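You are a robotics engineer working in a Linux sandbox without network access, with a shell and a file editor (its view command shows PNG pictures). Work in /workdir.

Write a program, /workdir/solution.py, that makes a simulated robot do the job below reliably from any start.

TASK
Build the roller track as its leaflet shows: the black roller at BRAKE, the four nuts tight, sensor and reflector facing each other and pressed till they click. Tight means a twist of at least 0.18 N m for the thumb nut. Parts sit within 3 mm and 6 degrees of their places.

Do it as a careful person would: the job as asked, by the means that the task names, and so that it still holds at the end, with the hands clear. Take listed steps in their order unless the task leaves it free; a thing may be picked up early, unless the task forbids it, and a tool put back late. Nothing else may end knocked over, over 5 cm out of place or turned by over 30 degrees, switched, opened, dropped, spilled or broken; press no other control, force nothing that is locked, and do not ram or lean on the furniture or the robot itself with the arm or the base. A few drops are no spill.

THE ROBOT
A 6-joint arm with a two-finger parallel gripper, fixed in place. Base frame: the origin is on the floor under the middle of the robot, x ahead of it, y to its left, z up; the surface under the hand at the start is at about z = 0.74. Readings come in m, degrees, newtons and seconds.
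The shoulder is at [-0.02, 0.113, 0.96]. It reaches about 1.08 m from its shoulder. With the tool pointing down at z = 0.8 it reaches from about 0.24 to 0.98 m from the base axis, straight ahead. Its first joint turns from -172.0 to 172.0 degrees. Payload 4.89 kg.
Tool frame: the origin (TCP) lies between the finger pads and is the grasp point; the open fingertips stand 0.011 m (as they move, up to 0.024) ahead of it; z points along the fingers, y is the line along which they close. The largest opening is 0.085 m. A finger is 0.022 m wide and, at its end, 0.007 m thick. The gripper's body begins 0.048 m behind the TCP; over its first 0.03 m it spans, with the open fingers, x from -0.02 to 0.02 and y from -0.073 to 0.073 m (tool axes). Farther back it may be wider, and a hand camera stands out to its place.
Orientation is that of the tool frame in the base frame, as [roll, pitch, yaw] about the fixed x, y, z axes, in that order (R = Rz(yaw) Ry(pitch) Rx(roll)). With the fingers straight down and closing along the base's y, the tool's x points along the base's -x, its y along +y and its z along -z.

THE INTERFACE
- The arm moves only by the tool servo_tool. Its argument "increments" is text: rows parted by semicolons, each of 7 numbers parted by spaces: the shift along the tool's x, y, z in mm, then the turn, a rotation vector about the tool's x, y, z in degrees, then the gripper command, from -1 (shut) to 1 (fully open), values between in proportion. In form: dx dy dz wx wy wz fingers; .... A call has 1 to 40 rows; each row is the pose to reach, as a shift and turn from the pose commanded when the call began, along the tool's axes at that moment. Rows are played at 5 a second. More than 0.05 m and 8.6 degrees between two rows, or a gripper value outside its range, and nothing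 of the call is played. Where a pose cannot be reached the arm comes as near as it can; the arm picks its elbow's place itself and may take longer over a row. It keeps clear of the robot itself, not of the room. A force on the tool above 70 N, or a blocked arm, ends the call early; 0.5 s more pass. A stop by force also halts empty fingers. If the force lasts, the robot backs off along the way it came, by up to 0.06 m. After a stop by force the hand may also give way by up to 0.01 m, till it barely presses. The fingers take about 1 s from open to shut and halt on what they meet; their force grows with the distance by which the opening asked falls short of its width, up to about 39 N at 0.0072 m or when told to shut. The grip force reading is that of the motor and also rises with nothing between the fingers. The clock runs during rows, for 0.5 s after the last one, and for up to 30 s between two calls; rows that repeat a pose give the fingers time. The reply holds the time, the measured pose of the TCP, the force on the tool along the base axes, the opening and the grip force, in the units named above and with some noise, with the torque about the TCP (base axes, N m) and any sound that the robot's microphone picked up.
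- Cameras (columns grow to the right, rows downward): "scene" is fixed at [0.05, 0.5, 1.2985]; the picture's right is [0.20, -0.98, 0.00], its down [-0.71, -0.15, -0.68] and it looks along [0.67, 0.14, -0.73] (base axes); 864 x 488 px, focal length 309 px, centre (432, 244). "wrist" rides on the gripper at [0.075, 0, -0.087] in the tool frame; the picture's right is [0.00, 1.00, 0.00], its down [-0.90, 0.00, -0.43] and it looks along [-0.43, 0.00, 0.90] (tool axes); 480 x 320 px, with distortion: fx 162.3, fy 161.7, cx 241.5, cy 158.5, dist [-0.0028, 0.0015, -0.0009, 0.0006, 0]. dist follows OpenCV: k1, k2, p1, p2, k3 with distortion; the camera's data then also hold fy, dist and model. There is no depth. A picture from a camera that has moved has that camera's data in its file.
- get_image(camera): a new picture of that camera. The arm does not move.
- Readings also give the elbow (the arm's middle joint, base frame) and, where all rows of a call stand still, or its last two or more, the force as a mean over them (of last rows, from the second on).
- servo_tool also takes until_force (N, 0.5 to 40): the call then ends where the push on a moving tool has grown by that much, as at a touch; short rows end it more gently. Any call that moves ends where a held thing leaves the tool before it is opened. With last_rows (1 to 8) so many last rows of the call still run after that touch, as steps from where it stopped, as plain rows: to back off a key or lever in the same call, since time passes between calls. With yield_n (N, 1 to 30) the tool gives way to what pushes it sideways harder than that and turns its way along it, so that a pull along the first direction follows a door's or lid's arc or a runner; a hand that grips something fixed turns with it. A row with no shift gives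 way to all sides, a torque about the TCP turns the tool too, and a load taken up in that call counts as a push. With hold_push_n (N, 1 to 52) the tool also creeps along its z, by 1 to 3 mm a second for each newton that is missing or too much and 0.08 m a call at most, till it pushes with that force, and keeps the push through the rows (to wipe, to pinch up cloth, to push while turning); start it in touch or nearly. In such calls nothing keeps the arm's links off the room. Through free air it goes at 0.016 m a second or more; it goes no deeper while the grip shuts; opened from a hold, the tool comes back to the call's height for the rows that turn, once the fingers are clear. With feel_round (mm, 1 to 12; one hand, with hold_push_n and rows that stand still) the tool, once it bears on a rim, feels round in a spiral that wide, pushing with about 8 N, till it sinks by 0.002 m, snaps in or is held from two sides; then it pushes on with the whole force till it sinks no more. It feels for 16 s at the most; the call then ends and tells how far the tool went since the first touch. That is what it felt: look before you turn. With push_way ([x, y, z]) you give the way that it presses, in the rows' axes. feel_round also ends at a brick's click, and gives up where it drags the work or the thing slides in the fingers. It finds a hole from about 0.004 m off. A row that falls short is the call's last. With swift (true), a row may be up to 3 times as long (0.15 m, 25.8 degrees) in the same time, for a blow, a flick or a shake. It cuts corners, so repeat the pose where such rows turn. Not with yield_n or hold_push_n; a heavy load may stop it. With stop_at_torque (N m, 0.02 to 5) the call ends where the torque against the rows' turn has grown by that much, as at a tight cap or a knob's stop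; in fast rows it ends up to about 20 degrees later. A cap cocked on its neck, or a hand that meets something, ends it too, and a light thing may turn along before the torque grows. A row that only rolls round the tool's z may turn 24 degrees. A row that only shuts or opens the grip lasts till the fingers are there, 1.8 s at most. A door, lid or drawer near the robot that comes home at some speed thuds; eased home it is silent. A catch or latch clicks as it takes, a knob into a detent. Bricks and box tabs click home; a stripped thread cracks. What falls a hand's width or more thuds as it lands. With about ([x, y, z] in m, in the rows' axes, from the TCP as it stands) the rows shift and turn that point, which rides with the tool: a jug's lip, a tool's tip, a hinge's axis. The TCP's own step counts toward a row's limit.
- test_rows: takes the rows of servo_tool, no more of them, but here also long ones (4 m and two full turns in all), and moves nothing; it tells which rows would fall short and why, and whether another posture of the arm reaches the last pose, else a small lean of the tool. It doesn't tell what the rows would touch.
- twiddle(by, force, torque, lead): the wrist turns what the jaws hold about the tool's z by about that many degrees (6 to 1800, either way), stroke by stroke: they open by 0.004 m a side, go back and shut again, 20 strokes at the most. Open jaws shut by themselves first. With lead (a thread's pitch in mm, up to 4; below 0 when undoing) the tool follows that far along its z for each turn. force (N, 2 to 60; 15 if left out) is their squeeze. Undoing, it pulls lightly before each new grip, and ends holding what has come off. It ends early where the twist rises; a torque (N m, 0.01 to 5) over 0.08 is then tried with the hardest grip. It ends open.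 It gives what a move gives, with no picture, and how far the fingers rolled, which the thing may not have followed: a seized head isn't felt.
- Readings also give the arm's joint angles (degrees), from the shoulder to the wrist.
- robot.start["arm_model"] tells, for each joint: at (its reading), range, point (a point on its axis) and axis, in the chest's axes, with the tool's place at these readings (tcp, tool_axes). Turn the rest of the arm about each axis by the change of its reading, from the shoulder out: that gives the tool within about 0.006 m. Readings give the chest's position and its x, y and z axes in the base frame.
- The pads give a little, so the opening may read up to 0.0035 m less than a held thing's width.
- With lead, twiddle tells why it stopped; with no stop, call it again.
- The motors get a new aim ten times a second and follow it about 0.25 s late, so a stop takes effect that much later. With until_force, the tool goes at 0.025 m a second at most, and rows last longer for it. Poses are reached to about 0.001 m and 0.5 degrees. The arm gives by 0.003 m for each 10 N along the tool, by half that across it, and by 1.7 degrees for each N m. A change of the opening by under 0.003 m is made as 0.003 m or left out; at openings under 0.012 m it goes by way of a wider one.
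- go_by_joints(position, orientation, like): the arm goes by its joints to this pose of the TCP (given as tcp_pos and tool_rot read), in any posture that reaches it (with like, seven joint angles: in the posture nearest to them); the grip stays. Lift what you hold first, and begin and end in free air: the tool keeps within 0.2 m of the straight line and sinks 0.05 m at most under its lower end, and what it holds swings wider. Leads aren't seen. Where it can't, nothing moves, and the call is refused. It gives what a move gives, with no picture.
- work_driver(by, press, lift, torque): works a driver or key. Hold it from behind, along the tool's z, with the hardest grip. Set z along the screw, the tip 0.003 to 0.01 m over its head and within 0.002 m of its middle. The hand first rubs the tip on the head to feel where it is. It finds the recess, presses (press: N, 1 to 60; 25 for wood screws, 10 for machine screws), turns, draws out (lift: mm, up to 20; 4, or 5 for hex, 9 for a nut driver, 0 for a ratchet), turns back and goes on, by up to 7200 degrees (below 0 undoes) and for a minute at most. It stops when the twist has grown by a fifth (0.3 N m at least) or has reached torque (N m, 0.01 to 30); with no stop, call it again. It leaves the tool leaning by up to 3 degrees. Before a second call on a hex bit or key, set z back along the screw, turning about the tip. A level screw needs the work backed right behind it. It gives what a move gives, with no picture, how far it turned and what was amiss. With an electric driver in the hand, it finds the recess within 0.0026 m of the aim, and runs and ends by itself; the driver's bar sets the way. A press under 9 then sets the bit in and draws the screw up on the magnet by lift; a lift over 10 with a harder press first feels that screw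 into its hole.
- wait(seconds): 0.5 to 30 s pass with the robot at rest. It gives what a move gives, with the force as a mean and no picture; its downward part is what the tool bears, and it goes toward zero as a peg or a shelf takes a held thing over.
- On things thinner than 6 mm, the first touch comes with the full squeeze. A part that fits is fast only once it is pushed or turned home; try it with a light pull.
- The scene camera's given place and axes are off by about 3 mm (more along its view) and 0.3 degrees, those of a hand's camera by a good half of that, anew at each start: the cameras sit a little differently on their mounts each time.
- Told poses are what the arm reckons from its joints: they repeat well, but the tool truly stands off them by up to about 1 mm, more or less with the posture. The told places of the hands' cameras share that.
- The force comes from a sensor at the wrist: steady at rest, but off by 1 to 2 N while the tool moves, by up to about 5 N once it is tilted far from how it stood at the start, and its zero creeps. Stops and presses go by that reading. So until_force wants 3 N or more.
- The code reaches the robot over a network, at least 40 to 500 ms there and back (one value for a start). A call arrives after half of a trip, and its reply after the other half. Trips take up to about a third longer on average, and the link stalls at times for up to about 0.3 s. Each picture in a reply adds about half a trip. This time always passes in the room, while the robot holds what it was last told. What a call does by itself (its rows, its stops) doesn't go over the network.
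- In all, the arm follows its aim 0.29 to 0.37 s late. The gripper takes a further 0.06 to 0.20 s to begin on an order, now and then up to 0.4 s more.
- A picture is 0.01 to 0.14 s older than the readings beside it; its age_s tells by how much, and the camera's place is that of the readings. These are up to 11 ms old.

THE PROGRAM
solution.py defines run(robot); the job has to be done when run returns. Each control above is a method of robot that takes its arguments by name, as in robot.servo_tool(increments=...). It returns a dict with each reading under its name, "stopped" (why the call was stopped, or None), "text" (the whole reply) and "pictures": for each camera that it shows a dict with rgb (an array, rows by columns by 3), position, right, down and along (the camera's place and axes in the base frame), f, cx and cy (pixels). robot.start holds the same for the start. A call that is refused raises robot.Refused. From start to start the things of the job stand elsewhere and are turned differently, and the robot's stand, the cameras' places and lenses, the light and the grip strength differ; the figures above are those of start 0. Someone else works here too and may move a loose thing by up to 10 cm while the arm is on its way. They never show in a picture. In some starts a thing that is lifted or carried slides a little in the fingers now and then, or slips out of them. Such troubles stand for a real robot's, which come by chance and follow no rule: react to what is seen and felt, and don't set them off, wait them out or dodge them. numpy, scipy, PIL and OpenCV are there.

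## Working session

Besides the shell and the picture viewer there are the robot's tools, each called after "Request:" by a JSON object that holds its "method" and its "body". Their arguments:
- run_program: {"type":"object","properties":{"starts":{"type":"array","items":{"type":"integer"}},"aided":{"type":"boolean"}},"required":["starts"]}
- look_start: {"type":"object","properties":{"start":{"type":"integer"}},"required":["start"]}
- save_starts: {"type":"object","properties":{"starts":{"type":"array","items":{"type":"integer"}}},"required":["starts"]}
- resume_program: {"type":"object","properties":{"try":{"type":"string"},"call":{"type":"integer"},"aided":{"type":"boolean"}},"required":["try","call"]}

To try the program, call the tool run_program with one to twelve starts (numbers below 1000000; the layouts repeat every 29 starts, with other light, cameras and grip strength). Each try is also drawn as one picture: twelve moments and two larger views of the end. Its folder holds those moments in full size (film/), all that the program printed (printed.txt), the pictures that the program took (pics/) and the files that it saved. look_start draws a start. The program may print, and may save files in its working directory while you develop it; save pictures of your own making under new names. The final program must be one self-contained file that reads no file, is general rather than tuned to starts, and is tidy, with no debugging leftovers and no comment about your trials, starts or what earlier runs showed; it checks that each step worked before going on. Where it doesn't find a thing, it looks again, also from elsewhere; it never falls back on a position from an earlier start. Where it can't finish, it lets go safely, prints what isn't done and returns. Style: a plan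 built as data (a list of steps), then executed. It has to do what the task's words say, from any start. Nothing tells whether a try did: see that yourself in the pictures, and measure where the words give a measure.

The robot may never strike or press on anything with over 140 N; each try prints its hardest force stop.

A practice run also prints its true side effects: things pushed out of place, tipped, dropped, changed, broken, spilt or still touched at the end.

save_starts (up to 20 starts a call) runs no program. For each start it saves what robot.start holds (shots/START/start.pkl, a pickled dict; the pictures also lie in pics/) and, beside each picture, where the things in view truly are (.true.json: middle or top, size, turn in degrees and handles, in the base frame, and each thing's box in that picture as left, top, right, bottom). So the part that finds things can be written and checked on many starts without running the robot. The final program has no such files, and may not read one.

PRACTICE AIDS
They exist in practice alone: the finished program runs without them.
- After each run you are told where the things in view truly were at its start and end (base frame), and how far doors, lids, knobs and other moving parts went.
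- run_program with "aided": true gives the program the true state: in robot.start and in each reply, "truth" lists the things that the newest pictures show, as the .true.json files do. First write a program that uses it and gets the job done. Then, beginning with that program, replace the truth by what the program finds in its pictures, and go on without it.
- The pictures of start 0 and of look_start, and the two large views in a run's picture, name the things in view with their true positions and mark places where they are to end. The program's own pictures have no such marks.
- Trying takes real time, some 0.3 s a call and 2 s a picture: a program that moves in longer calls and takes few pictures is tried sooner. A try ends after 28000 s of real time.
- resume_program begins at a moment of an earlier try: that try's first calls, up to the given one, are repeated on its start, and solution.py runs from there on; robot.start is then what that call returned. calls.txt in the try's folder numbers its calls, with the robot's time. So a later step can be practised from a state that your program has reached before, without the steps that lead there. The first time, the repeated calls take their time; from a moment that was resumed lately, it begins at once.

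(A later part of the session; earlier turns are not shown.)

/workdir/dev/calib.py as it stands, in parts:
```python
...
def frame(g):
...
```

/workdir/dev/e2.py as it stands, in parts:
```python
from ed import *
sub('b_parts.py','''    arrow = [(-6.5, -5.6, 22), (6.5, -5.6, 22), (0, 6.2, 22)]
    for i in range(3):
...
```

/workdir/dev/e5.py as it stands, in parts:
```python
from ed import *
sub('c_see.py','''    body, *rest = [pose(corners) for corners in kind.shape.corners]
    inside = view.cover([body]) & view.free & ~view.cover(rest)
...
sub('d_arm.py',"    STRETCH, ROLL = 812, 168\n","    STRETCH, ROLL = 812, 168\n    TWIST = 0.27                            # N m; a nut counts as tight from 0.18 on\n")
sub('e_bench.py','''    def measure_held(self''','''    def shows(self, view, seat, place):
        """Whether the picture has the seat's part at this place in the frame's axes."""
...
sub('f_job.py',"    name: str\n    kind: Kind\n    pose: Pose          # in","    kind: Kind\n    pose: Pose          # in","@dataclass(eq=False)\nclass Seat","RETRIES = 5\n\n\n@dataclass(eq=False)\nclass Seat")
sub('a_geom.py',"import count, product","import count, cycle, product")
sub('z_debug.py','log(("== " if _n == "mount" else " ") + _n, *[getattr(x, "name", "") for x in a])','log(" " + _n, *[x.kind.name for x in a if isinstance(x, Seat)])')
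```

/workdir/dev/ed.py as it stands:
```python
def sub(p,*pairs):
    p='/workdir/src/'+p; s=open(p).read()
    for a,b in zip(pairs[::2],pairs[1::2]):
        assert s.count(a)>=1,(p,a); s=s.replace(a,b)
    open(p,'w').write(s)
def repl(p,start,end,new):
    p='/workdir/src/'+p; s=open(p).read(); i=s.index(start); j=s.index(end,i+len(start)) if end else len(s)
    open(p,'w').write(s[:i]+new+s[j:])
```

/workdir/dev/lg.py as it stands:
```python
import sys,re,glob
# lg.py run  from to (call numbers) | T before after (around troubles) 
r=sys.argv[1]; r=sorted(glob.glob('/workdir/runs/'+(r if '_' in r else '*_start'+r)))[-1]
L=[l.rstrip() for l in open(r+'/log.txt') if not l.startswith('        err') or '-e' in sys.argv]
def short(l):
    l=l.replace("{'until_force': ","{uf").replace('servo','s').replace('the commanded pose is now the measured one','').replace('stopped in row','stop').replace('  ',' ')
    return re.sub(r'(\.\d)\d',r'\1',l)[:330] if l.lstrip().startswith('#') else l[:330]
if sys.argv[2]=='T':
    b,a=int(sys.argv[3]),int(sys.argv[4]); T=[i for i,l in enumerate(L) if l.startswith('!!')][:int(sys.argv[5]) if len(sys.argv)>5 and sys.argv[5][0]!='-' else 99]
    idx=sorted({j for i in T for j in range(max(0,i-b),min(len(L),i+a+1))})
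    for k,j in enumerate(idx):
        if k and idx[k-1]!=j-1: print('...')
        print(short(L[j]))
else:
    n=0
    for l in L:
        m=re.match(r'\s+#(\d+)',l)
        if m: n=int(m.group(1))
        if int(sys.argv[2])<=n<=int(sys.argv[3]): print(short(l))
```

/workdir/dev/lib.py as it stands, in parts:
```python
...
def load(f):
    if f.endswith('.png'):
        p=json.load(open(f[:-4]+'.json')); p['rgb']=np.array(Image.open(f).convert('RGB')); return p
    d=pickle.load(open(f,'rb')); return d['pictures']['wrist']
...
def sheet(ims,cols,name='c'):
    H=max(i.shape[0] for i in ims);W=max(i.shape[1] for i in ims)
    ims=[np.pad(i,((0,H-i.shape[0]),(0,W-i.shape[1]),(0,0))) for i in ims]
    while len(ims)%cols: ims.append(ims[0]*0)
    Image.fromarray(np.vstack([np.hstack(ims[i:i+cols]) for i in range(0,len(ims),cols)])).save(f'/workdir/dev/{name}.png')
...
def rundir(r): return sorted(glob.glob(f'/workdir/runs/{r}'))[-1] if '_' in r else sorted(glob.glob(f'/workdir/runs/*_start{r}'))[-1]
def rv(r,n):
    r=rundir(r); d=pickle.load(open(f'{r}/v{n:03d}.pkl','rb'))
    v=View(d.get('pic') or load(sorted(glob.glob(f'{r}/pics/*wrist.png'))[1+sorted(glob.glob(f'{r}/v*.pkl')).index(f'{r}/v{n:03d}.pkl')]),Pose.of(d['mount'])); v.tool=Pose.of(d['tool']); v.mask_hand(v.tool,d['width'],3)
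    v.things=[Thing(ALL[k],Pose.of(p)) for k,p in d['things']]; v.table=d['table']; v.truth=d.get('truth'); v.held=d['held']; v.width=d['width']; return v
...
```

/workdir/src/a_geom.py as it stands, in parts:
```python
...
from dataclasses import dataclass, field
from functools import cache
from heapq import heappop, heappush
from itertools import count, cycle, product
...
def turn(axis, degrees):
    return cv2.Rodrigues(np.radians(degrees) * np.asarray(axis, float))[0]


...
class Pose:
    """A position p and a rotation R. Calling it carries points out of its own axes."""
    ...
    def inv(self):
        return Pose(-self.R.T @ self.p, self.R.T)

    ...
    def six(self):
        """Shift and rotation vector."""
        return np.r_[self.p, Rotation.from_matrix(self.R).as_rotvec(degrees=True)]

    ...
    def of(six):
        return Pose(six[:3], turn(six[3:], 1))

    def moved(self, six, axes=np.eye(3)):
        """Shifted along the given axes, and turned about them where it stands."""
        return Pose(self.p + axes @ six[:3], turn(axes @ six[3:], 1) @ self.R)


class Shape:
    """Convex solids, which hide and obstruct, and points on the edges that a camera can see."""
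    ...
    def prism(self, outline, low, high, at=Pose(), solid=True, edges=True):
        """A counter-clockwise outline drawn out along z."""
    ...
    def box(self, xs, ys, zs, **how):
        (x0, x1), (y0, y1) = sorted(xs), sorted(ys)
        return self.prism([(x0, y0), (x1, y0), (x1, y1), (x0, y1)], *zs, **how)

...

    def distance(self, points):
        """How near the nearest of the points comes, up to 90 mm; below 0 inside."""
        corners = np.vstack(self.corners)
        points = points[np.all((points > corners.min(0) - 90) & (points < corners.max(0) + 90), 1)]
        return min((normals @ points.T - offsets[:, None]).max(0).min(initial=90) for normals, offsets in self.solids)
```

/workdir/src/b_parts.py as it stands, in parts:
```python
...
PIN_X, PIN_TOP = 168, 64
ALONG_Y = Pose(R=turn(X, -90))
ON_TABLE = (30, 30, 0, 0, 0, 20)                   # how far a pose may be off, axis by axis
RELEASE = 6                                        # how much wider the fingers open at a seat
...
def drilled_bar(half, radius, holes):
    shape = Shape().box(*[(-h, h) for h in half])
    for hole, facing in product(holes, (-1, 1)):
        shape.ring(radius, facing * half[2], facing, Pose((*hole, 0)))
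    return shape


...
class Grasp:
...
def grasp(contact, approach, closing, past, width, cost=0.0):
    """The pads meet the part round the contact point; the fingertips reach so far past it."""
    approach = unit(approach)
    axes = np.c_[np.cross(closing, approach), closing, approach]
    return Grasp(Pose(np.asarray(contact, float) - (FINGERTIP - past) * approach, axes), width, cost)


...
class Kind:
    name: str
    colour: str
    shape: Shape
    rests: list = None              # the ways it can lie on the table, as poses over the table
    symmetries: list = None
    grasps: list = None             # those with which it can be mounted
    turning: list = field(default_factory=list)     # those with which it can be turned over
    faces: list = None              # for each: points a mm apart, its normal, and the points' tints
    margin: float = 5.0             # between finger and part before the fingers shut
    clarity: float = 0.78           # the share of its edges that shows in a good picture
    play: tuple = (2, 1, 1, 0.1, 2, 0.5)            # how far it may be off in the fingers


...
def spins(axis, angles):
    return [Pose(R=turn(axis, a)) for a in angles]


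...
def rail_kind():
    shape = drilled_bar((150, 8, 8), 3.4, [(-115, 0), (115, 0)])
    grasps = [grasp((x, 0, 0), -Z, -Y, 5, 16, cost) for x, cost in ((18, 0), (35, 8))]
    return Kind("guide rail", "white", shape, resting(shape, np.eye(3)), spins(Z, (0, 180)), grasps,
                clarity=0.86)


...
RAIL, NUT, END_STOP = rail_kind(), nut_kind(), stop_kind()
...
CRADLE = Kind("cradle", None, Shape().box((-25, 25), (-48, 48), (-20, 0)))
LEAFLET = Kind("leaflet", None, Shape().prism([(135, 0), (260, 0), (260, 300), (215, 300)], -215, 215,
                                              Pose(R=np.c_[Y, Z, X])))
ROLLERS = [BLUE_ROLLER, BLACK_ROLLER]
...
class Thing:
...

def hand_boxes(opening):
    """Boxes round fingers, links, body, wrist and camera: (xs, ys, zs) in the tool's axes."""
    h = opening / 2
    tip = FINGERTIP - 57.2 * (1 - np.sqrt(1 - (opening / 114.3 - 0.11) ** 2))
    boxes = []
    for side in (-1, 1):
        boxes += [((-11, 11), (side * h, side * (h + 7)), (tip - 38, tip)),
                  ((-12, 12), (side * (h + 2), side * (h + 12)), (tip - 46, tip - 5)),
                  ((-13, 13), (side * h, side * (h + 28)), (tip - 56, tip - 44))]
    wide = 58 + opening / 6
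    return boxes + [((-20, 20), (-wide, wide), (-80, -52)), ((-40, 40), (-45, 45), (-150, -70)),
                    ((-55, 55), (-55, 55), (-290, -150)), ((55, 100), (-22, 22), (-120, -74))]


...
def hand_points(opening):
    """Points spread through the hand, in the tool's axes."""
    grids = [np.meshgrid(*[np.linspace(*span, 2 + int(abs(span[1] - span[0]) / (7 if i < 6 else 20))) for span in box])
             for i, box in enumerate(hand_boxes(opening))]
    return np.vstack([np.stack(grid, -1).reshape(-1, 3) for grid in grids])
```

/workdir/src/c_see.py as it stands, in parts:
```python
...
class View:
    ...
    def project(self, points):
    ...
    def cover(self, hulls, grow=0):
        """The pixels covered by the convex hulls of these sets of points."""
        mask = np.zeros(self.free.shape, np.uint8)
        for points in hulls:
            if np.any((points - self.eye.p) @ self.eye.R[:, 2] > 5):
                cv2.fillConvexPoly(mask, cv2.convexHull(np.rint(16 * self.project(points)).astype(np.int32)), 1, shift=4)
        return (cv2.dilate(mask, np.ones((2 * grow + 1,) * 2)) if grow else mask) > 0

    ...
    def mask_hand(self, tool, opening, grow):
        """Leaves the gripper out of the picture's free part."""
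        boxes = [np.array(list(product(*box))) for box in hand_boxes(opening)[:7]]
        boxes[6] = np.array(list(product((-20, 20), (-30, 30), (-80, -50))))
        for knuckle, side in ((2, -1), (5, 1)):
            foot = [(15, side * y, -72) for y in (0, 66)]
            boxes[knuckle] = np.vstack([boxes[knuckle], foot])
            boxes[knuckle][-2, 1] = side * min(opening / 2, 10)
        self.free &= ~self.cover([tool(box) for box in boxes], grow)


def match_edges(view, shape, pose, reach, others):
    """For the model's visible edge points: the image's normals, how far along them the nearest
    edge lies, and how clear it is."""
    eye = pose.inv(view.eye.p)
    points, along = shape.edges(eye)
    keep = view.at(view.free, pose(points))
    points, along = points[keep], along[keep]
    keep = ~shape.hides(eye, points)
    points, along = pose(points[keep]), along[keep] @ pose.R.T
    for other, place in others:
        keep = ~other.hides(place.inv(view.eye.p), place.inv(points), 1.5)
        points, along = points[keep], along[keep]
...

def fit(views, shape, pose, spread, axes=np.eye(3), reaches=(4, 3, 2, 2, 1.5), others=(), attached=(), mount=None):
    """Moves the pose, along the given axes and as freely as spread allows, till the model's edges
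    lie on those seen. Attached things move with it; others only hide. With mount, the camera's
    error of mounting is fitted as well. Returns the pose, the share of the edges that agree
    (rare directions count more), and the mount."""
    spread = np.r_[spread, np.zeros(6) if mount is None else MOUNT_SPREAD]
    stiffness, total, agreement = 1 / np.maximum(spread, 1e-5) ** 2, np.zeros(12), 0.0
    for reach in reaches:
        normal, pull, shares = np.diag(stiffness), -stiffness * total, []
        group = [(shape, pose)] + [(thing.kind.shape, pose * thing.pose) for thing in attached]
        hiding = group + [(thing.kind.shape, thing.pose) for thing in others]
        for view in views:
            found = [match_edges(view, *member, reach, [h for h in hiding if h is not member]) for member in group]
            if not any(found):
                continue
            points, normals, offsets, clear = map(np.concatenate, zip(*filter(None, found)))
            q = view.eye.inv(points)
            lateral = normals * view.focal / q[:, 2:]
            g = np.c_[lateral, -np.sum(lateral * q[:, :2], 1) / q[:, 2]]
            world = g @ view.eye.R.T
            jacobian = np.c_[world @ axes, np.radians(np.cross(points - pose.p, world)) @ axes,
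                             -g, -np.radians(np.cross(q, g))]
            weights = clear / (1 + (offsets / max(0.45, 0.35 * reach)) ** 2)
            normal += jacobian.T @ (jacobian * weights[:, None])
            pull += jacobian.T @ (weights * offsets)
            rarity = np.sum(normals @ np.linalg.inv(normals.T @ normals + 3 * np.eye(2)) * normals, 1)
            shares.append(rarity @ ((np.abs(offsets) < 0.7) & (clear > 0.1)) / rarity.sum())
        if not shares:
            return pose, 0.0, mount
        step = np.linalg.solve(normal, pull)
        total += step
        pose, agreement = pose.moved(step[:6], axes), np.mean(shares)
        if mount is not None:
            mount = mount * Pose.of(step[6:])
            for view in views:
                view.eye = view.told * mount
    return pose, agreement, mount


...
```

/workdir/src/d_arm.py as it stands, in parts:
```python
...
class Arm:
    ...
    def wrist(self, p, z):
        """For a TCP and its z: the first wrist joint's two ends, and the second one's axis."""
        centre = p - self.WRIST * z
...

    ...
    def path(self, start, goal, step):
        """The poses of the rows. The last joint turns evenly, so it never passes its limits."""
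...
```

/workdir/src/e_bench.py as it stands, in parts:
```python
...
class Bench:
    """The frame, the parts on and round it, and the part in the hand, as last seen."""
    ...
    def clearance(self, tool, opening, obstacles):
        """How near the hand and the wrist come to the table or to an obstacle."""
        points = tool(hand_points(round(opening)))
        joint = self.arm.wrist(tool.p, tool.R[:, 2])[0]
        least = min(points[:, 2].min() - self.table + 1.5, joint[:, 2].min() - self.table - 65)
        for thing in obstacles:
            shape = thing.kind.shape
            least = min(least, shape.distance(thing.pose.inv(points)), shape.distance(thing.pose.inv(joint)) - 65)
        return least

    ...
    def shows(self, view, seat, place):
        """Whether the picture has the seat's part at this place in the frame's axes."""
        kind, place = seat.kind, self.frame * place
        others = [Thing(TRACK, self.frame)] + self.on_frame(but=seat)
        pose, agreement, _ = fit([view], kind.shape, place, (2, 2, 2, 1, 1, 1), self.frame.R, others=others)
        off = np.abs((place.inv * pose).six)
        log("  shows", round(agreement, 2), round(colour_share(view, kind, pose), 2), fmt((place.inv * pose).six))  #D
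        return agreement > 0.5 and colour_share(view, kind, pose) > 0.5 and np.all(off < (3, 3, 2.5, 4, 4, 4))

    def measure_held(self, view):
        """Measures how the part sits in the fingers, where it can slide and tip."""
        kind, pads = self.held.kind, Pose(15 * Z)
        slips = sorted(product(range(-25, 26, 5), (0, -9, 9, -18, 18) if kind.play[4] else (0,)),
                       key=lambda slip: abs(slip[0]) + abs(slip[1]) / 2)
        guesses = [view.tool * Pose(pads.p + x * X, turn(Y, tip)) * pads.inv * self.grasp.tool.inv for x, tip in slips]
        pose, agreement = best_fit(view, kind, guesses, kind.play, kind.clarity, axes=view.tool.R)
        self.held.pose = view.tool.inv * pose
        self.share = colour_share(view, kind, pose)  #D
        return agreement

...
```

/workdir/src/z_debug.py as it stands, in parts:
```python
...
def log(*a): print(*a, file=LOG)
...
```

```bash
cd /workdir/dev; cp -r ../src ../dev/src_016; python3 - <<'E'
from ed import *
sub('a_geom.py','from functools import cache\n','from functools import cache, cached_property\n',
'''    def moved(self, six, axes=np.eye(3)):
        """Shifted along the given axes, and turned about them where it stands."""
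        return Pose(self.p + axes @ six[:3], turn(axes @ six[3:], 1) @ self.R)
''','''    def moved(self, six, about):
        """Shifted along the axes of another pose, and turned about them."""
        return about * Pose.of(six) * about.inv * self
''')
repl('a_geom.py','    def distance(self, points):',None,'''    @cached_property
    def skeleton(self):
        return np.vstack(self.corners + [np.vstack(self.lines)[::3, :3]])

    def distance(self, points):
        """How near the nearest of the points comes, up to 90 mm; below 0 inside."""
        points = points[np.all((points > self.skeleton.min(0) - 90) & (points < self.skeleton.max(0) + 90), 1)]
        return min((normals @ points.T - offsets[:, None]).max(0).min(initial=90) for normals, offsets in self.solids)

    def gap(self, pose, other, place):
        """How near this shape, in its pose, comes to another one in its place."""
        relative = pose.inv * place
        return min(self.distance(relative(other.skeleton)), other.distance(relative.inv(self.skeleton)))


''')
repl('b_parts.py','def hand_boxes(opening):',None,'''@cache
def hand_shape(opening):
    """Fingers, their linkages, palm, wrist and camera, in the tool's axes."""
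    h = opening / 2
    swing = np.arcsin((h - 5.7) / 57.5)
    tip, crank = 57.5 * np.cos(swing) - 33.4, 0.58 - swing
    elbow = np.array([30.6, -83.5]) + 37.7 * np.array([np.cos(crank), np.sin(crank)])
    finger = [(h, tip), (h, tip - 44), (h + 13, tip - 44), (h + 11, tip - 6), (h + 7, tip)]
    linkage = [(h + 2, tip - 42), (8, -78), (30, -90), elbow, (h + 31, tip - 49), (h + 12, tip - 39)]
    shape = Shape()
    for half in spins(Z, (0, 180)):
        for outline, depth in ((finger, 11), (linkage, 18)):
            shape.prism(cv2.convexHull(np.float32(outline))[:, 0], -depth, depth, half * ALONG_X)
    shape.box((-32, 32), (-38, 38), (-80, -62)).box((-40, 40), (-45, 45), (-150, -75))
    return shape.box((-55, 55), (-55, 55), (-290, -150)).box((55, 100), (-22, 22), (-120, -74))


''')
sub('b_parts.py','ALONG_Y = Pose(R=turn(X, -90))\n','ALONG_X, ALONG_Y = Pose(R=np.c_[Y, Z, X]), Pose(R=turn(X, -90))\n',
'''(215, 300)], -215, 215,
                                              Pose(R=np.c_[Y, Z, X])))''','''(215, 300)], -215, 215, ALONG_X))''')
repl('c_see.py','        boxes = [np.array(list(product(*box)))','\n\n\ndef match_edges','''        self.free &= ~self.cover([tool(corners) for corners in hand_shape(round(opening)).corners[:5]], grow)''')
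sub('c_see.py','def fit(views, shape, pose, spread, axes=np.eye(3), reaches','def fit(views, shape, pose, spread, about=None, reaches',
'''    """Moves the pose, along the given axes and as freely as spread allows, till the model's edges
    lie on those seen.''','''    """Moves the pose, about the given axes and as freely as spread allows, till the model's edges
    lie on those seen.''',
'''    spread = np.r_[spread,''','''    about = about or Pose(pose.p)
    spread = np.r_[spread,''',
'world @ axes, np.radians(np.cross(points - pose.p, world)) @ axes,','world @ about.R, np.radians(np.cross(points - about.p, world)) @ about.R,',
'(clear > 0.1)) / rarity.sum())','(clear > 0.1)) / max(rarity.sum(), 1.6))',
'pose, agreement = pose.moved(step[:6], axes), np.mean(shares)','pose, about, agreement = pose.moved(step[:6], about), about + about.R @ step[:3], np.mean(shares)')
sub('e_bench.py','''        points = tool(hand_points(round(opening)))
        joint = self.arm.wrist(tool.p, tool.R[:, 2])[0]
        least = min(points[:, 2].min() - self.table + 1.5,''','''        hand, joint = hand_shape(round(opening)), self.arm.wrist(tool.p, tool.R[:, 2])[0]
        least = min(tool(hand.skeleton)[:, 2].min() - self.table + 1.5,''',
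'shape.distance(thing.pose.inv(points)), shape','shape.gap(thing.pose, hand, tool), shape',
'(2, 2, 2, 1, 1, 1), self.frame.R, others','(2, 2, 2, 1, 1, 1), place, others',
'''        kind, pads = self.held.kind, Pose(15 * Z)''','''        kind, pads = self.held.kind, view.tool * Pose(15 * Z)''',
'''        guesses = [view.tool * Pose(pads.p + x * X, turn(Y, tip)) * pads.inv * self.grasp.tool.inv for x, tip in slips]''',
'''        guesses = [(view.tool * self.grasp.tool.inv).moved((x, 0, 0, 0, tip, 0), pads) for x, tip in slips]''',
'axes=view.tool.R)','about=pads)')
sub('b_parts.py','play: tuple = (2, 1, 1, 0.1, 2, 0.5) ','play: tuple = (3, 1, 1, 0.1, 4, 0.5) ')
E
cat > t20.py <<'E'
# hand model over pictures
from lib import *
ims=[]
for a in sys.argv[1:]:
    r,n=a.split(':'); v=rv(r,int(n)); im=cv2.resize(((v.rgb/255).clip(0,1)**.5*255).astype(np.uint8),None,fx=1.6,fy=1.6,interpolation=cv2.INTER_CUBIC)
    for c in hand_shape(round(v.width)).corners[:5]:
        cv2.polylines(im,[cv2.convexHull(np.rint((v.project(v.tool(c))+.5)*1.6).astype(np.int32))],True,(255,0,0),1)
    ims.append(im[200:])
sheet(ims,2)
E
rm -f c.png; ls ../runs/016_start18/v*.pkl | tail -22 | xargs -n1 basename | tr '\n' ' '; python3 t20.py 016_start18:185 016_start23:160 016_start18:30 016_start21:267 016_start21:375 016_start23:164
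```

```text
v387.pkl v389.pkl v391.pkl v397.pkl v399.pkl v406.pkl v408.pkl v424.pkl v426.pkl v428.pkl v430.pkl v432.pkl v438.pkl v440.pkl v447.pkl v449.pkl v451.pkl v457.pkl v459.pkl v466.pkl v468.pkl v483.pkl 
```

View /workdir/dev/c.png

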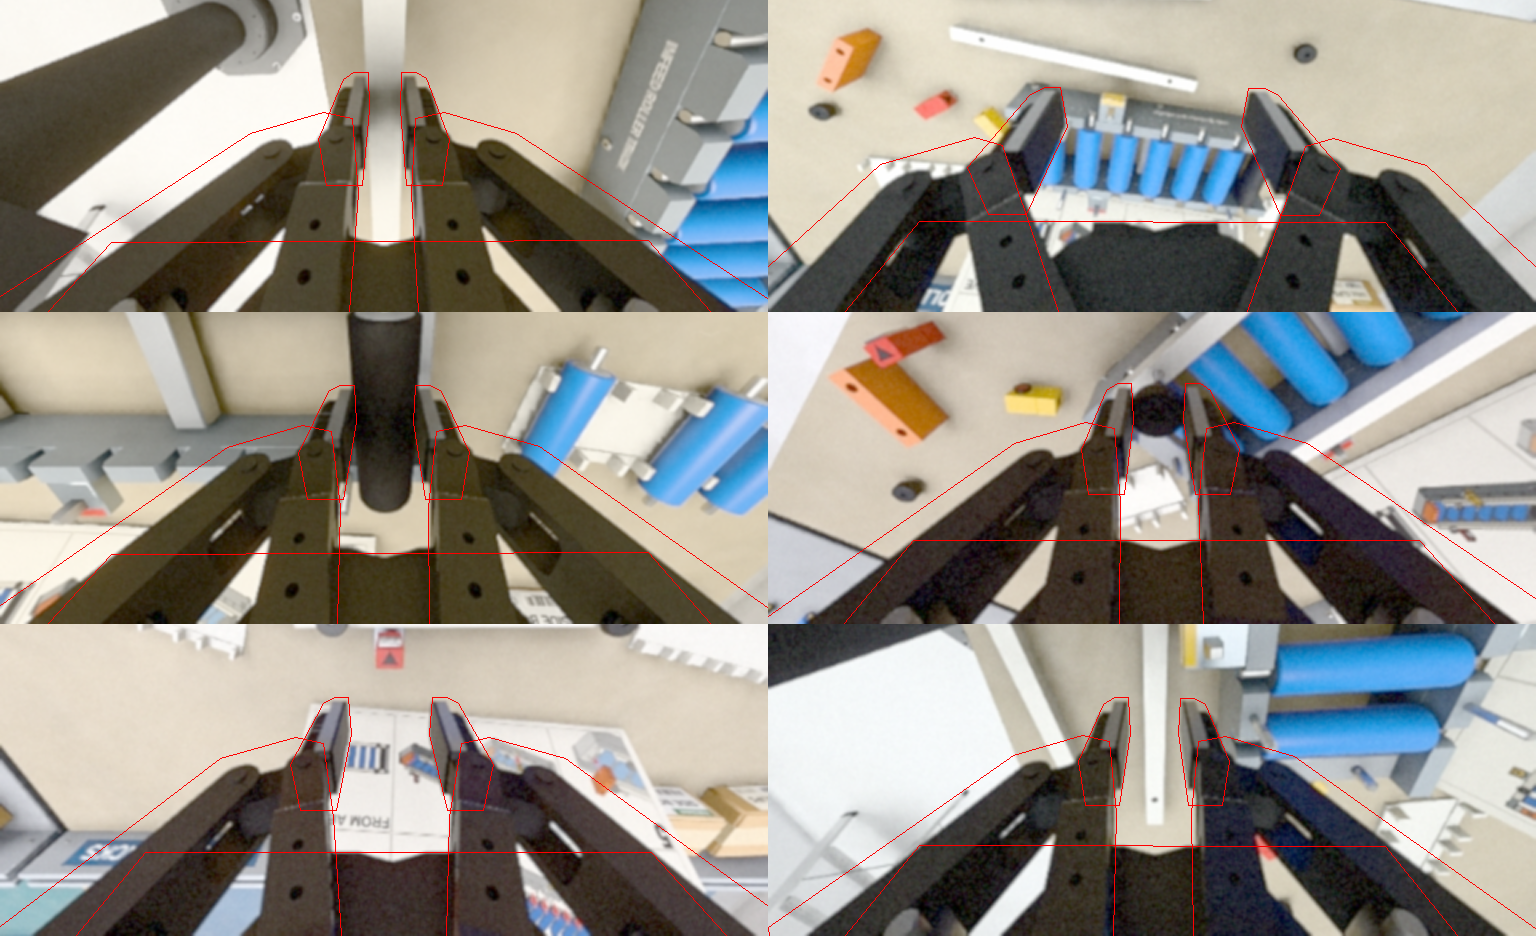

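```bash
cd /workdir/dev; python3 - <<'E'
from ed import *
sub('b_parts.py','(linkage, 18)','(linkage, 15)')
E
cat > t21.py <<'E'
# held fits, redone, against truth
from lib import *
import collections,re,types
from multiprocessing import Pool
def one(r):
    out=[]; L=open(rundir(r)+'/log.txt').read().split('\n')
    for i,l in enumerate(L):
        if not l.startswith('  held'): continue
        n=int([x for x in L[max(i-4,0):i] if 'picture' in x][-1].split()[0][1:]); v=rv(r,n)
        if not v.held: continue
        t=v.things[-1]; off=np.array(l.split('[')[1].rstrip(']').split(),float); h=v.tool.inv*t.pose
        h=Pose(h.p-off[:3],turn(off[3:],1).T@h.R)
        b=types.SimpleNamespace(held=Thing(t.kind,h),grasp=Grasp(h.inv,0))
        a=Bench.measure_held(b,v); p=b.held.pose
        key=t.kind.name.split()[-1]; tr=[x for x in v.truth or [] if key in x['name']]
        if not tr: continue
        x=min(tr,key=lambda x:np.linalg.norm(1000*np.array(x['centre'])-t.pose.p)); c=v.tool.inv(1000*np.array(x['centre']))
        if np.linalg.norm(c-p.p)>25: continue
        new=np.r_[p.p-h.p,Pose(R=p.R@h.R.T).six[3:]]
        out.append((t.kind.name,r[1:3]+r[9:]+'#'+str(n),a,float(l.split()[1]),p.p-c,new,off,x['tilt']))
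    return out
if __name__=='__main__':
    runs=[os.path.basename(r) for a in sys.argv[1:] if not a.startswith('-') for r in sorted(glob.glob('/workdir/runs/'+a+'*'))]
    R=sum(Pool(4).map(one,runs),[]); S=collections.defaultdict(list)
    for o in R: S[o[0]].append(o)
    for k,A in S.items():
        E=np.array([o[4] for o in A]); N=np.array([o[5] for o in A]); a=np.array([o[2] for o in A])
        print(f'{k:12s} n{len(A)} agree med {np.median(a):.2f} (old {np.median([o[3] for o in A]):.2f}) low',[(round(float(o[2]),2),o[1]) for o in sorted(A,key=lambda o:o[2])[:3]],'err med',np.median(E,0),'sd',E.std(0))
        for o in A:
            if np.abs(o[4]-np.median(E,0)).max()>2 or abs(o[5][4])>2 or abs(o[5][0])>3: print('     ',o[1],round(o[2],2),'err',o[4],'new',o[5],'old',o[6][[0,2,4]],'tilt',o[7])
E
nproc; time python3 t21.py 015 016
```

```text
2
black roller n24 agree med 0.96 (old 0.94) low [(0.78, '1513#30'), (0.8, '1513#28'), (0.86, '1512#39')] err med [ 0.54 -0.28 -0.08] sd [0.7  0.62 0.38]
blue roller  n155 agree med 0.91 (old 0.89) low [(0.65, '1620#71'), (0.71, '1513#96'), (0.72, '1620#73')] err med [ 0.24 -0.14  0.42] sd [1.05 0.67 1.09]
      1513#45 0.82 err [ 2.1  -1.14  0.89] new [-1.54 -0.1  -1.06  0.   -2.15 -0.2 ] old [-1.75  0.45  0.04] tilt 90
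      1514#160 0.89 err [ 0.4   0.45 -0.79] new [ 0.08  0.01 -2.72  0.01  3.38 -0.21] old [-0.28 -0.02 -2.96] tilt 88
      1514#162 0.84 err [ 1.09 -0.33 -0.8 ] new [ 0.34 -0.49 -2.01  0.01  5.41  0.12] old [ 0.54 -1.81  4.58] tilt 85
      1514#164 0.9 err [ 0.96 -0.15 -1.87] new [ 0.11 -0.52 -1.67  0.    2.49 -0.01] old [-0.14 -0.46 -6.09] tilt 89
      1514#166 0.87 err [ 0.71  0.06 -1.11] new [ 0.19 -0.81 -0.51 -0.02  7.6   0.32] old [ 0.49 -1.3   4.17] tilt 83
      1514#173 0.91 err [ 0.46  0.09 -1.67] new [-0.08 -0.65  0.25 -0.    3.88  0.29] old [ 0.17 -0.24  2.96] tilt 88
      1514#175 0.87 err [ 2.   -0.12 -3.06] new [ 0.09 -0.43 -0.69  0.    2.31  0.14] old [-0.3  -0.34 -4.41] tilt 90
      1514#177 0.9 err [ 1.11  0.73 -2.51] new [ 0.23 -0.8   0.1  -0.01  6.13  0.31] old [ 0.45 -0.65  4.7 ] tilt 86
      1514#179 0.82 err [ 1.55 -0.2  -3.54] new [-0.04 -0.33  0.12  0.    1.53  0.25] old [0.24 0.   1.78] tilt 91
      1514#188 0.81 err [ 2.77 -0.35 -3.09] new [ 0.71 -0.31 -0.76  0.    0.97  0.13] old [-0.41  0.38 -4.08] tilt 92
      1514#190 0.74 err [ 7.12  0.13 -3.78] new [ 5.71 -0.58 -1.   -0.    1.08  0.23] old [ 0.14 -0.3   2.76] tilt 88
      1514#192 0.72 err [ 0.84  1.57 -3.41] new [-0.3   0.48 -0.58 -0.02 -5.61 -0.34] old [-0.26 -0.22 -4.59] tilt 90
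      1514#194 0.83 err [ 6.42  0.92 -3.57] new [ 5.14 -0.69 -0.63 -0.    3.46  0.29] old [ 0.24 -0.51  4.07] tilt 86
      1514#223 0.97 err [0.73 0.77 1.68] new [ 0.26 -0.52 -0.91 -0.   -2.01 -0.31] old [ 0.11 -0.29 -1.85] tilt 90
      1514#225 0.93 err [ 0.37  0.39 -0.85] new [ 0.17  0.06 -2.4   0.    2.18 -0.07] old [ 0.3  -2.14  2.51] tilt 89
      1514#227 0.88 err [ 0.67  0.21 -2.02] new [ 0.35 -0.37 -1.79  0.    1.1  -0.09] old [ 0.6  -1.42  2.3 ] tilt 91
      1514#234 0.86 err [ 1.71 -0.14 -2.86] new [ 0.04 -0.25 -1.22  0.   -0.05  0.05] old [-0.5   0.65 -3.92] tilt 93
      1514#236 0.83 err [ 1.72  0.12 -1.35] new [ 0.22 -0.44 -1.09  0.    2.96 -0.1 ] old [-0.    0.19  0.93] tilt 89
      1620#71 0.65 err [ 2.27 -0.03  0.33] new [-1.9  -0.41  1.64  0.   -0.84  0.3 ] old [-1.79  1.56 -0.83] tilt 90
      1620#142 0.88 err [ 1.34 -0.36 -1.69] new [ 0.06 -0.73 -0.82  0.    1.75 -0.06] old [ 0.07 -0.75  1.69] tilt 89
      1623#139 0.88 err [ 0.09 -0.63 -1.71] new [ 0.33  0.14 -1.27  0.    2.23 -0.34] old [ 0.34 -1.17  2.33] tilt 90
guide rail   n47 agree med 0.91 (old 0.97) low [(0.58, '1514#270'), (0.63, '1514#272'), (0.75, '1621#171')] err med [-0.61  0.15 -0.06] sd [4.16 0.53 0.69]
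      1514#270 0.58 err [-24.27  -0.34  -0.93] new [-0.03 -0.35  0.1  -0.   -0.3   0.01] old [17.03  5.47  4.86] tilt 0
      1514#272 0.63 err [-7.83 -0.24  2.65] new [-1.04 -0.02 -2.35  0.   -3.37  0.02] old [ 1.24 -0.64 -0.44] tilt 5
      1618#185 0.87 err [ 5.91  0.78 -0.27] new [ 6.57  0.34  0.32  0.   -0.52 -0.13] old [ 6.53  0.41 -0.44] tilt 0
      1618#187 0.87 err [ 5.81  0.11 -0.64] new [ 6.6   0.35  0.19  0.   -0.59 -0.09] old [ 6.58  0.32 -0.48] tilt 0
      1618#213 0.88 err [6.23 0.36 0.35] new [ 6.61  0.31  0.55 -0.01  1.51  0.1 ] old [-0.07  4.93  4.81] tilt 0
      1618#215 0.88 err [6.18 0.42 0.7 ] new [ 6.65  0.31  0.26 -0.01  1.24  0.11] old [-0.07  4.96  4.81] tilt 4
      1621#151 0.75 err [-5.05 -0.14  0.59] new [-3.3  -0.54 -0.44  0.01 -0.51  0.11] old [0.41 2.92 2.17] tilt 0
thumb nut    n85 agree med 0.64 (old 0.68) low [(0.38, '1621#267'), (0.42, '1514#351'), (0.46, '1620#196')] err med [-0.33 -0.13  0.24] sd [0.62 0.46 0.59]
      1513#289 0.72 err [-2.82 -0.63  3.12] new [-1.94 -0.01 -0.45 -0.   -0.    0.  ] old [-2.09 -0.26  0.  ] tilt 0
end stop     n20 agree med 1.00 (old 1.00) low [(0.98, '1622#315'), (0.98, '1620#318'), (0.99, '1517#307')] err med [-0.03 -0.19  0.15] sd [0.61 0.54 0.45]
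sensor       n43 agree med 0.93 (old 0.93) low [(0.78, '1513#419'), (0.8, '1516#460'), (0.85, '1515#404')] err med [-0.2  -0.25  0.5 ] sd [1.6  1.52 0.85]
      1513#439 1.0 err [ 1.88 -0.74  0.79] new [ 0.03 -0.08  0.19  0.    0.44  0.  ] old [-0.09  0.16  0.15] tilt 1
      1514#494 0.94 err [-0.8   2.05 -0.2 ] new [ 1.06 -0.12  0.49 -0.01 -0.19  0.09] old [1.1  0.43 0.58] tilt 90
      1514#496 0.89 err [0.75 2.33 0.49] new [-0.45 -0.02  1.11 -0.01 -1.82  0.05] old [-0.52  0.77 -2.63] tilt 2
      1514#516 0.86 err [ 2.35 -0.17  0.87] new [-0.44 -0.11  0.45  0.    2.62 -0.02] old [ 0.19 -0.22  0.68] tilt 2
      1515#406 0.9 err [-0.38 -3.    1.39] new [1.76 0.08 2.14 0.   8.82 0.02] old [1.86 1.98 9.04] tilt 9
      1515#424 1.0 err [2.58 0.9  0.05] new [-0.89  0.02  0.29 -0.   -0.11  0.02] old [-1.16  0.53 -0.44] tilt 0
      1515#426 1.0 err [2.03 0.59 0.77] new [-0.26 -0.07  0.44 -0.    0.32  0.01] old [-0.28  0.33  0.13] tilt 1
      1516#442 0.9 err [-0.55  2.13  0.75] new [ 0.24  0.73  0.38  0.    0.2  -0.06] old [0.36 0.17 0.65] tilt 90
      1516#444 0.85 err [-0.15  2.08 -1.23] new [-0.02  0.07 -0.45 -0.   -0.92  0.08] old [-0.25 -0.49 -0.37] tilt 2
      1516#460 0.8 err [-3.38  0.54  0.12] new [ 0.19  0.73  0.65 -0.01  2.54  0.04] old [ 0.49  1.   -0.85] tilt 0
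      1516#462 0.93 err [-2.62  1.33  0.26] new [ 0.31  0.17 -0.21 -0.    0.49  0.02] old [0.03 0.29 0.55] tilt 1
      1517#440 1.0 err [-1.22 -2.32  2.22] new [-2.38  0.03  0.36  0.   -0.85 -0.01] old [-2.1   0.24 -0.73] tilt 90
      1618#438 0.94 err [-0.22  2.12 -0.58] new [-0.83  0.29  0.49 -0.    0.27  0.02] old [-0.82  0.49  0.33] tilt 90
      1618#440 0.95 err [-0.49  1.04  0.13] new [-0.9   0.39  0.4   0.   -3.16  0.08] old [-0.82  0.32 -2.52] tilt 2
      1618#459 0.91 err [ 2.17  0.32 -0.17] new [ 0.31  0.36  0.34 -0.   -1.33  0.01] old [ 0.21  0.47 -1.11] tilt 1
      1619#413 1.0 err [-2.31 -1.58  0.45] new [-0.11 -1.02  0.74  0.    0.44  0.05] old [-0.1   0.71  0.37] tilt 1
      1619#432 0.93 err [ 2.28 -1.15  0.27] new [-1.16 -0.77  0.61  0.    0.75 -0.01] old [-1.1   0.5   0.69] tilt 0
      1620#403 0.93 err [-0.46  1.98  0.27] new [ 0.52 -0.31  0.45  0.   -0.21 -0.23] old [ 0.52  0.44 -0.14] tilt 90
      1620#405 0.9 err [ 0.3   2.12 -1.59] new [ 0.37 -0.42 -0.35 -0.01 -6.34 -0.07] old [ 1.1  -0.63  8.16] tilt 1
      1620#424 0.89 err [ 2.36 -0.35  1.48] new [ 0.52 -0.59  0.12  0.   -1.58 -0.01] old [ 0.42  0.26 -1.3 ] tilt 1
      1621#389 0.95 err [-0.5   2.27 -0.56] new [ 0.11 -0.41 -0.62  0.    0.99 -0.03] old [ 0.06 -0.51  0.6 ] tilt 90
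      1621#410 0.86 err [ 2.23 -0.63  2.07] new [-0.56 -0.56  0.33  0.   -0.16 -0.04] old [-0.53  0.33 -0.21] tilt 1
      1622#422 0.95 err [-1.1  -2.24  0.12] new [-0.73 -0.53  0.51 -0.01  2.69 -0.47] old [-0.78  0.66  1.93] tilt 89
      1622#441 0.95 err [-1.45 -2.69  1.96] new [-1.04 -0.69  0.82  0.    0.43  0.06] old [-0.96  0.72  0.37] tilt 90
      1622#443 1.0 err [-1.65 -2.27  0.76] new [-1.13 -0.88  0.77  0.    0.82  0.03] old [-1.04  0.64  0.79] tilt 0
      1622#460 0.94 err [ 2.86 -0.24 -0.06] new [-1.3  -0.42  0.17  0.   -0.18 -0.02] old [-1.27  0.13 -0.2 ] tilt 0
reflector    n3 agree med 0.90 (old 0.89) low [(0.83, '1618#397'), (0.9, '1618#380'), (1.0, '1618#378')] err med [ 1.09  0.78 -0.6 ] sd [0.85 0.79 0.89]
      1618#378 1.0 err [ 1.09  0.78 -0.6 ] new [ 0.52  0.06  0.23  0.   -2.84 -0.05] old [ 0.58  0.15 -2.58] tilt 90
      1618#397 0.83 err [-0.54  1.09  0.99] new [ 0.09  0.4   0.38  0.   -3.66  0.03] old [-0.5  -0.21 -0.89] tilt 1
real	0m8.721s
user	0m16.382s
sys	0m0.244s
```

```bash
cd /workdir/dev; cat > t22.py <<'E'
from lib import *
ims=[]
for a in sys.argv[1:]:
    r,n=a.split(':'); v=rv(r,int(n)); t=v.things[-1]
    g=RAIL.grasps[0]; P=v.tool*g.tool.inv
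    p,ag,_=fit([v],RAIL.shape,P,RAIL.play,v.tool*Pose(15*Z))
    pts,nor,off,clear=match_edges(v,RAIL.shape,p,1.5,[])
    sc=5; im=cv2.resize(v.rgb.clip(0,255).astype(np.uint8),None,fx=sc,fy=sc,interpolation=cv2.INTER_CUBIC)
    for q,o,c in zip(np.rint((v.project(pts)+.5)*sc-.5).astype(int),off,clear):
        cv2.circle(im,tuple(q.tolist()),1,(0,255,0) if abs(o)<.7 and c>.1 else (255,0,0) if c>.1 else (0,0,255),-1)
    im=im[:260*sc,210*sc:272*sc].copy(); cv2.putText(im,a[1:]+f' {ag:.2f}',(3,1290),0,.5,(255,0,255),1); ims.append(im)
    print(a,ag,(P.inv*p).six)
sheet(ims,len(ims))
E
rm -f c.png; python3 t22.py 016_start18:185 016_start21:151 016_start21:171 015_start14:270 015_start14:272; python3 lg.py 015_start14 262 285 | cut -c1-150
```

```text
016_start18:185 0.7978732828732399 [-0.19 -0.36 -0.28  0.    0.42  0.13]
016_start21:151 0.710758810568576 [ 0.37  0.52  0.17 -0.    0.12 -0.11]
016_start21:171 0.7514979560789056 [-0.04  0.49 -0.11 -0.    0.33 -0.14]
015_start14:270 0.5756743500348509 [-0.03  0.35 -0.11 -0.    0.29 -0.01]
015_start14:272 0.5757077982336635 [-0.02  0.32 -0.02 -0.    0.29 -0.01]
  #262 picture
 frame 0.92 [608.24 509.09 -49.76]
 shows 0.96 0.67 [1.06 -0.01 0.31 0.93 0.39 0.36]
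== put on guide rail 2
 mount guide rail
 route 0.0s guide rail [ 120. -244.  8.] [(0, 69, 0), (0, 84, 0)]
 take
  #263 t558 s 22 p [105.5 -243.1 97.2] F [ 0.3 -0.1 1. ] w 26.4
  #264 picture
 observe 0.1s 8 new: gone:
  #265 t560 s 4 p [106.0 -242.4 71.8] F [ 0.2 -0.4 0.8] w 26.4
  #266 t563 s {uf6} 10 p [105.8 -242.6 38.7] F [0.3 0.2 1.1] w 26.4
  #267 t566 s {uf6} 8 p [105.8 -242.3 27.0] F [0.1 0.2 1.2] w 26.4
  #268 t568 s 1 p [105.9 -242.4 26.9] F [-0.  0.1 1.2] w 16.0
  #269 t570 s 8 p [105.4 -243.2 76.3] F [ 0.4 0.3 -0.7] w 16.0
  #270 picture
 held 0.77 0.91 [17.03 -0.35 5.47 -0.00 4.86 0.01]
 insert guide rail
  #271 t574 s 12 p [-10.8 -59.7 135.9] F [ 0.4 -0.  0.4] w 16.0
  #272 picture
 held 0.83 0.9 [1.24 0.04 -0.64 0.00 -0.44 0.02]
 frame 0.95 [608.55 509.96 -49.71]
  #273 t576 s 4 p [-9.2 -59.3 128.9] F [0.6 0.2 0.4] w 16.0
  #274 t578 s 3 p [-10.2 -59.9 125.5] F [ 0.6 0.1 -0.3] w 16.0
  #275 t580 s 3 p [-8.9 -59.7 123.2] F [1. 0.1 3.3] w 16.0
  #276 t582 s {uf6} 24 p [-9.1 -59.7 114.9] F [0.7 0.4 2.7] w 16.0 stop 9: touch
  #277 t589 s {'hold_push_n': 12, 'feel_round': 3, 'push_way': [0.0627390040000013, 0.06965911775835165, 0.977771525741118]} 5 p [-4.5 -59.8 86.6] F [
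  #278 t591 s {uf6} 3 p [-4.5 -59.8 88.6] F [ 0.2 0.4 -0.1] w 16.0
  #279 t592 s 1 p [-4.4 -59.7 88.6] F [0.3 0.3 0.6] w 21.9
  #280 t595 s 9 p [-12.3 -59.8 157.9] F [0.4 0.2 0.4] w 21.9
 check guide rail
  #281 picture
 frame 0.94 [608.21 509.76 -49.76]
 shows 1.0 0.96 [-1.04 0.00 3.11 -0.02 0.47 -0.01]
  #282 t601 s 18 p [-8.7 -74.0 171.1] F [ 0.1 -0.2 -0.1] w 85.2
  #283 picture
 frame 0.93 [608.71 509.13 -49.69]
 shows 0.99 0.9 [-0.05 -0.30 1.13 0.90 0.03 0.05]
== start thumb nut 1
 mount thumb nut
 route 0.4s thumb nut [ -86. -251.  7.] [(0, 15, 0.0), (0, 17, 0.0)]
 take
  #284 t605 s 10 p [-83.6 -252.5 97.0] F [ 0.4 -0.2 1. ] w 36.4
  #285 picture
 observe 0.0s 7 new: gone:
```

View /workdir/dev/c.png

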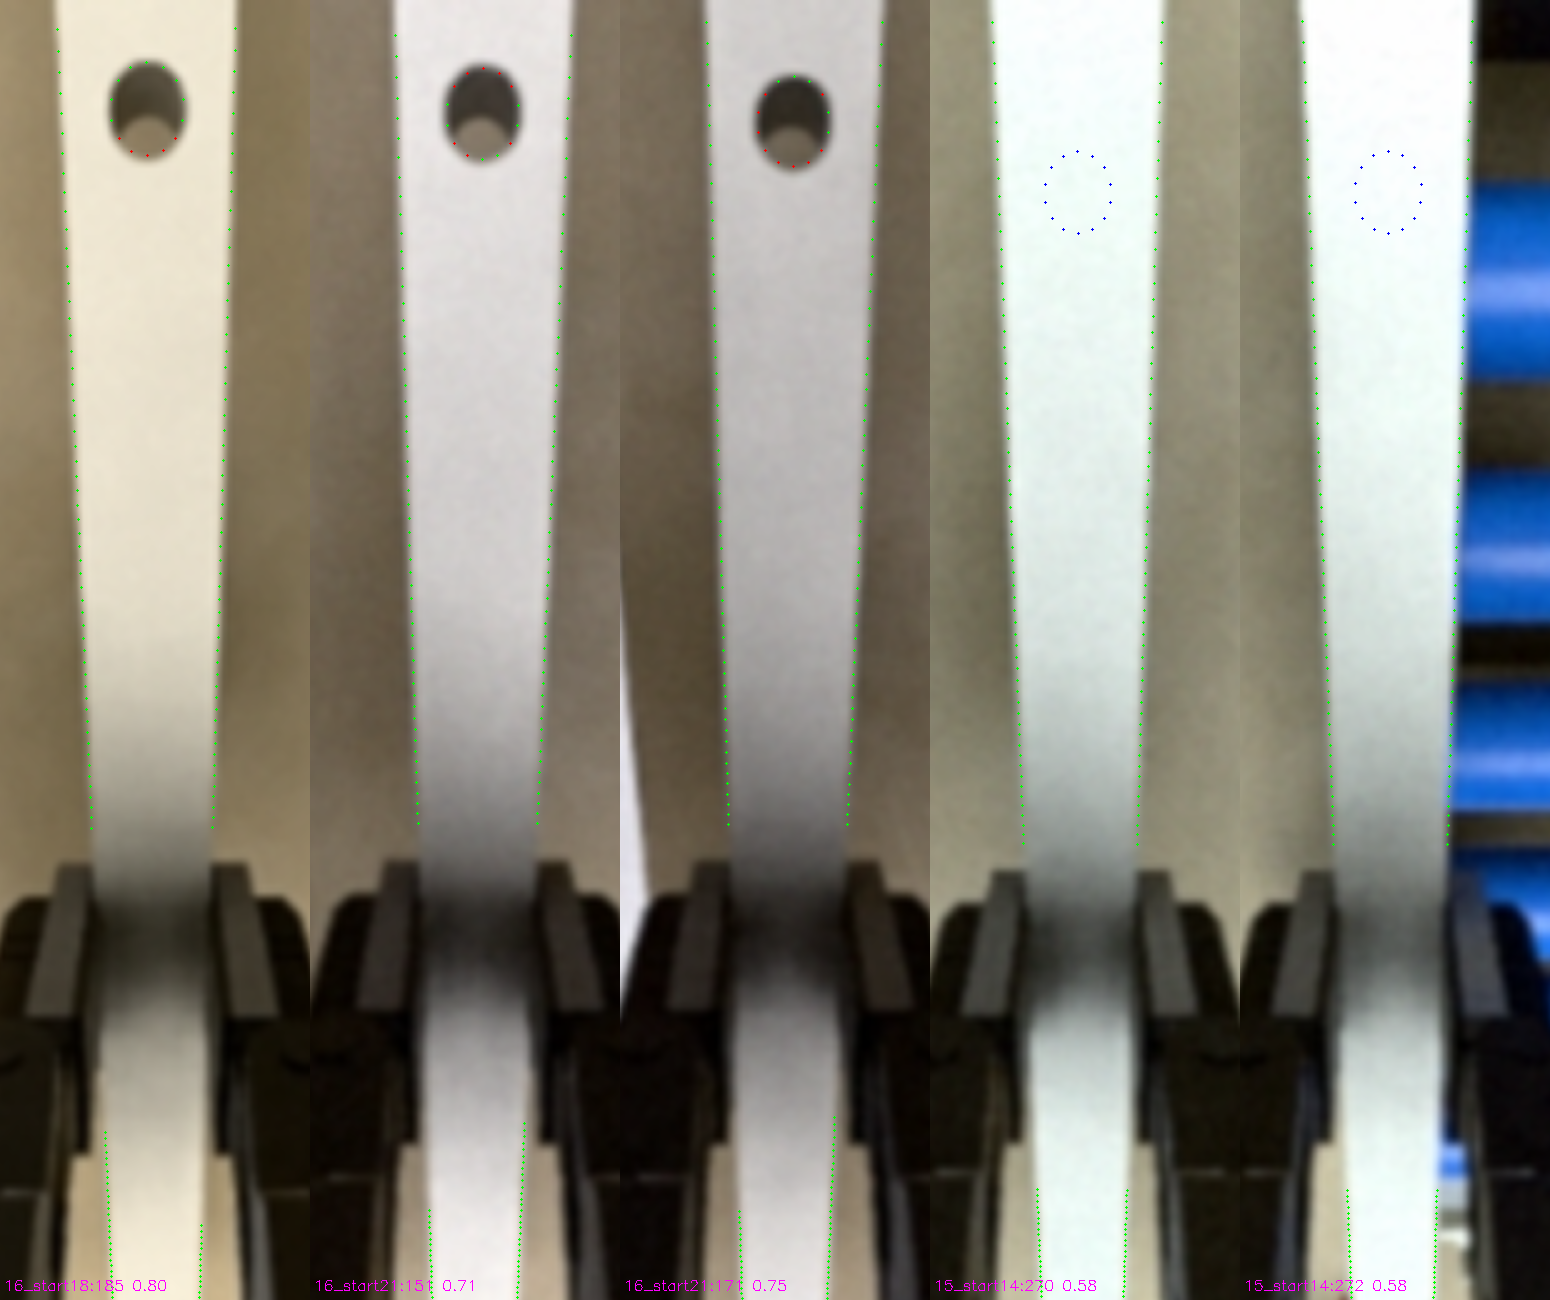

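```bash
cd /workdir/dev; cat > t23.py <<'E'
from lib import *
V=[]
for r in sorted(glob.glob('/workdir/runs/01[56]_*')):
    r=os.path.basename(r)
    for f in sorted(glob.glob(rundir(r)+'/v*.pkl')):
        d=pickle.load(open(f,'rb'))
        if d['held'] and d['things'][-1][0]=='guide rail' and not (r=='015_start14' and '27' in f[-7:-5]): V.append(rv(r,int(f[-7:-4])))
for rad in (3.4,3.6,3.7,3.8,3.9,4.0):
    s=drilled_bar((150,8,8),rad,[(-115,0),(115,0)]); A=[]
    for v in V:
        P=v.tool*RAIL.grasps[0].tool.inv; p,a,_=fit([v],s,P,RAIL.play,v.tool*Pose(15*Z)); A.append(np.r_[a,(P.inv*p).six])
    A=np.array(A); print(rad,len(A),np.percentile(A[:,0],[0,10,50]),np.median(A[:,1:],0),A[:,1:].std(0))
E
python3 t23.py
```

```text
3.4 45 [0.61 0.76 0.9 ] [-0.01  0.07  0.09 -0.    0.04 -0.07] [0.58 0.44 0.25 0.   0.45 0.12]
3.6 45 [0.95 0.99 1.  ] [-0.04  0.07  0.11 -0.    0.15 -0.06] [0.62 0.45 0.26 0.   0.45 0.11]
3.7 45 [0.95 0.99 1.  ] [-0.03  0.07  0.14 -0.    0.27 -0.06] [0.62 0.45 0.27 0.   0.46 0.11]
3.8 45 [0.94 0.96 1.  ] [-0.02  0.08  0.16 -0.    0.4  -0.06] [0.62 0.45 0.27 0.   0.46 0.11]
3.9 45 [0.74 0.8  0.94] [-0.02  0.09  0.17 -0.    0.48 -0.06] [0.57 0.45 0.26 0.   0.46 0.11]
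4.0 45 [0.56 0.71 0.77] [-0.02  0.09  0.18 -0.    0.48 -0.06] [0.47 0.45 0.26 0.   0.47 0.11]
```

```bash
cd /workdir/dev; python3 - <<'E'
from ed import *
sub('b_parts.py','drilled_bar((150, 8, 8), 3.4,','drilled_bar((150, 8, 8), 3.65,','((18, 0), (35, 8))','((26, 0), (40, 6), (55, 14))','clarity=0.86','clarity=0.95')
E
cat > t24.py <<'E'
# t24.py scale cols x0,y0,x1,y1 run:n ... per-point status of the last thing
from lib import *
ims=[]; sc=int(sys.argv[1]); x0,y0,x1,y1=map(int,sys.argv[3].split(','))
for a in sys.argv[4:]:
    r,n=a.split(':'); v=rv(r,int(n)); t=v.things[-1]
    p,ag,_=fit([v],t.kind.shape,t.pose,t.kind.play,v.tool*Pose(15*Z))
    pts,nor,off,clear=match_edges(v,t.kind.shape,p,1.5,[])
    im=cv2.resize(((v.rgb/255).clip(0,1)**.55*255).astype(np.uint8),None,fx=sc,fy=sc,interpolation=cv2.INTER_CUBIC)
    for q,o,c in zip(np.rint((v.project(pts)+.5)*sc-.5).astype(int),off,clear):
        cv2.circle(im,tuple(q.tolist()),1,(0,255,0) if abs(o)<.7 and c>.1 else (255,0,0) if c>.1 else (0,100,255),-1)
    im=im[y0*sc:y1*sc,x0*sc:x1*sc].copy(); cv2.putText(im,a[1:]+f' {ag:.2f}',(3,14),0,.5,(255,0,255),1); ims.append(im)
sheet(ims,int(sys.argv[2]))
E
rm -f c.png; python3 t24.py 7 4 214,160,270,215 016_start21:267 015_start14:351 016_start20:196 016_start20:226 015_start13:289 016_start19:217 016_start22:287 016_start18:230 2>&1 | tail -3; grep -A1 -B1 'held' ../runs/016_start18/log.txt | grep -A1 '#2[2-6]. pic' | head
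```

```text
    pts,nor,off,clear=match_edges(v,t.kind.shape,p,1.5,[])
    ^^^^^^^^^^^^^^^^^
TypeError: cannot unpack non-iterable NoneType object
   #231 picture
  held 0.62 0.9 [0.11 0.19 0.28 0.00 0.00 -0.00]
--
   #233 picture
  held 0.59 0.88 [0.15 0.12 0.29 0.00 0.00 -0.00]
--
   #261 picture
  held 0.61 0.9 [0.11 0.18 0.05 -0.00 0.00 0.00]
--
   #263 picture
```

```bash
cd /workdir/dev; rm -f c.png; python3 t24.py 7 4 214,160,270,215 016_start21:267 015_start14:351 016_start20:196 016_start20:226 015_start13:289 016_start19:217 016_start22:287 016_start18:233 2>&1 | tail -3
```

```text
    pts,nor,off,clear=match_edges(v,t.kind.shape,p,1.5,[])
    ^^^^^^^^^^^^^^^^^
TypeError: cannot unpack non-iterable NoneType object
```

View /workdir/dev/c.png

```text
The path /workdir/dev/c.png does not exist. Please provide a valid path.
```

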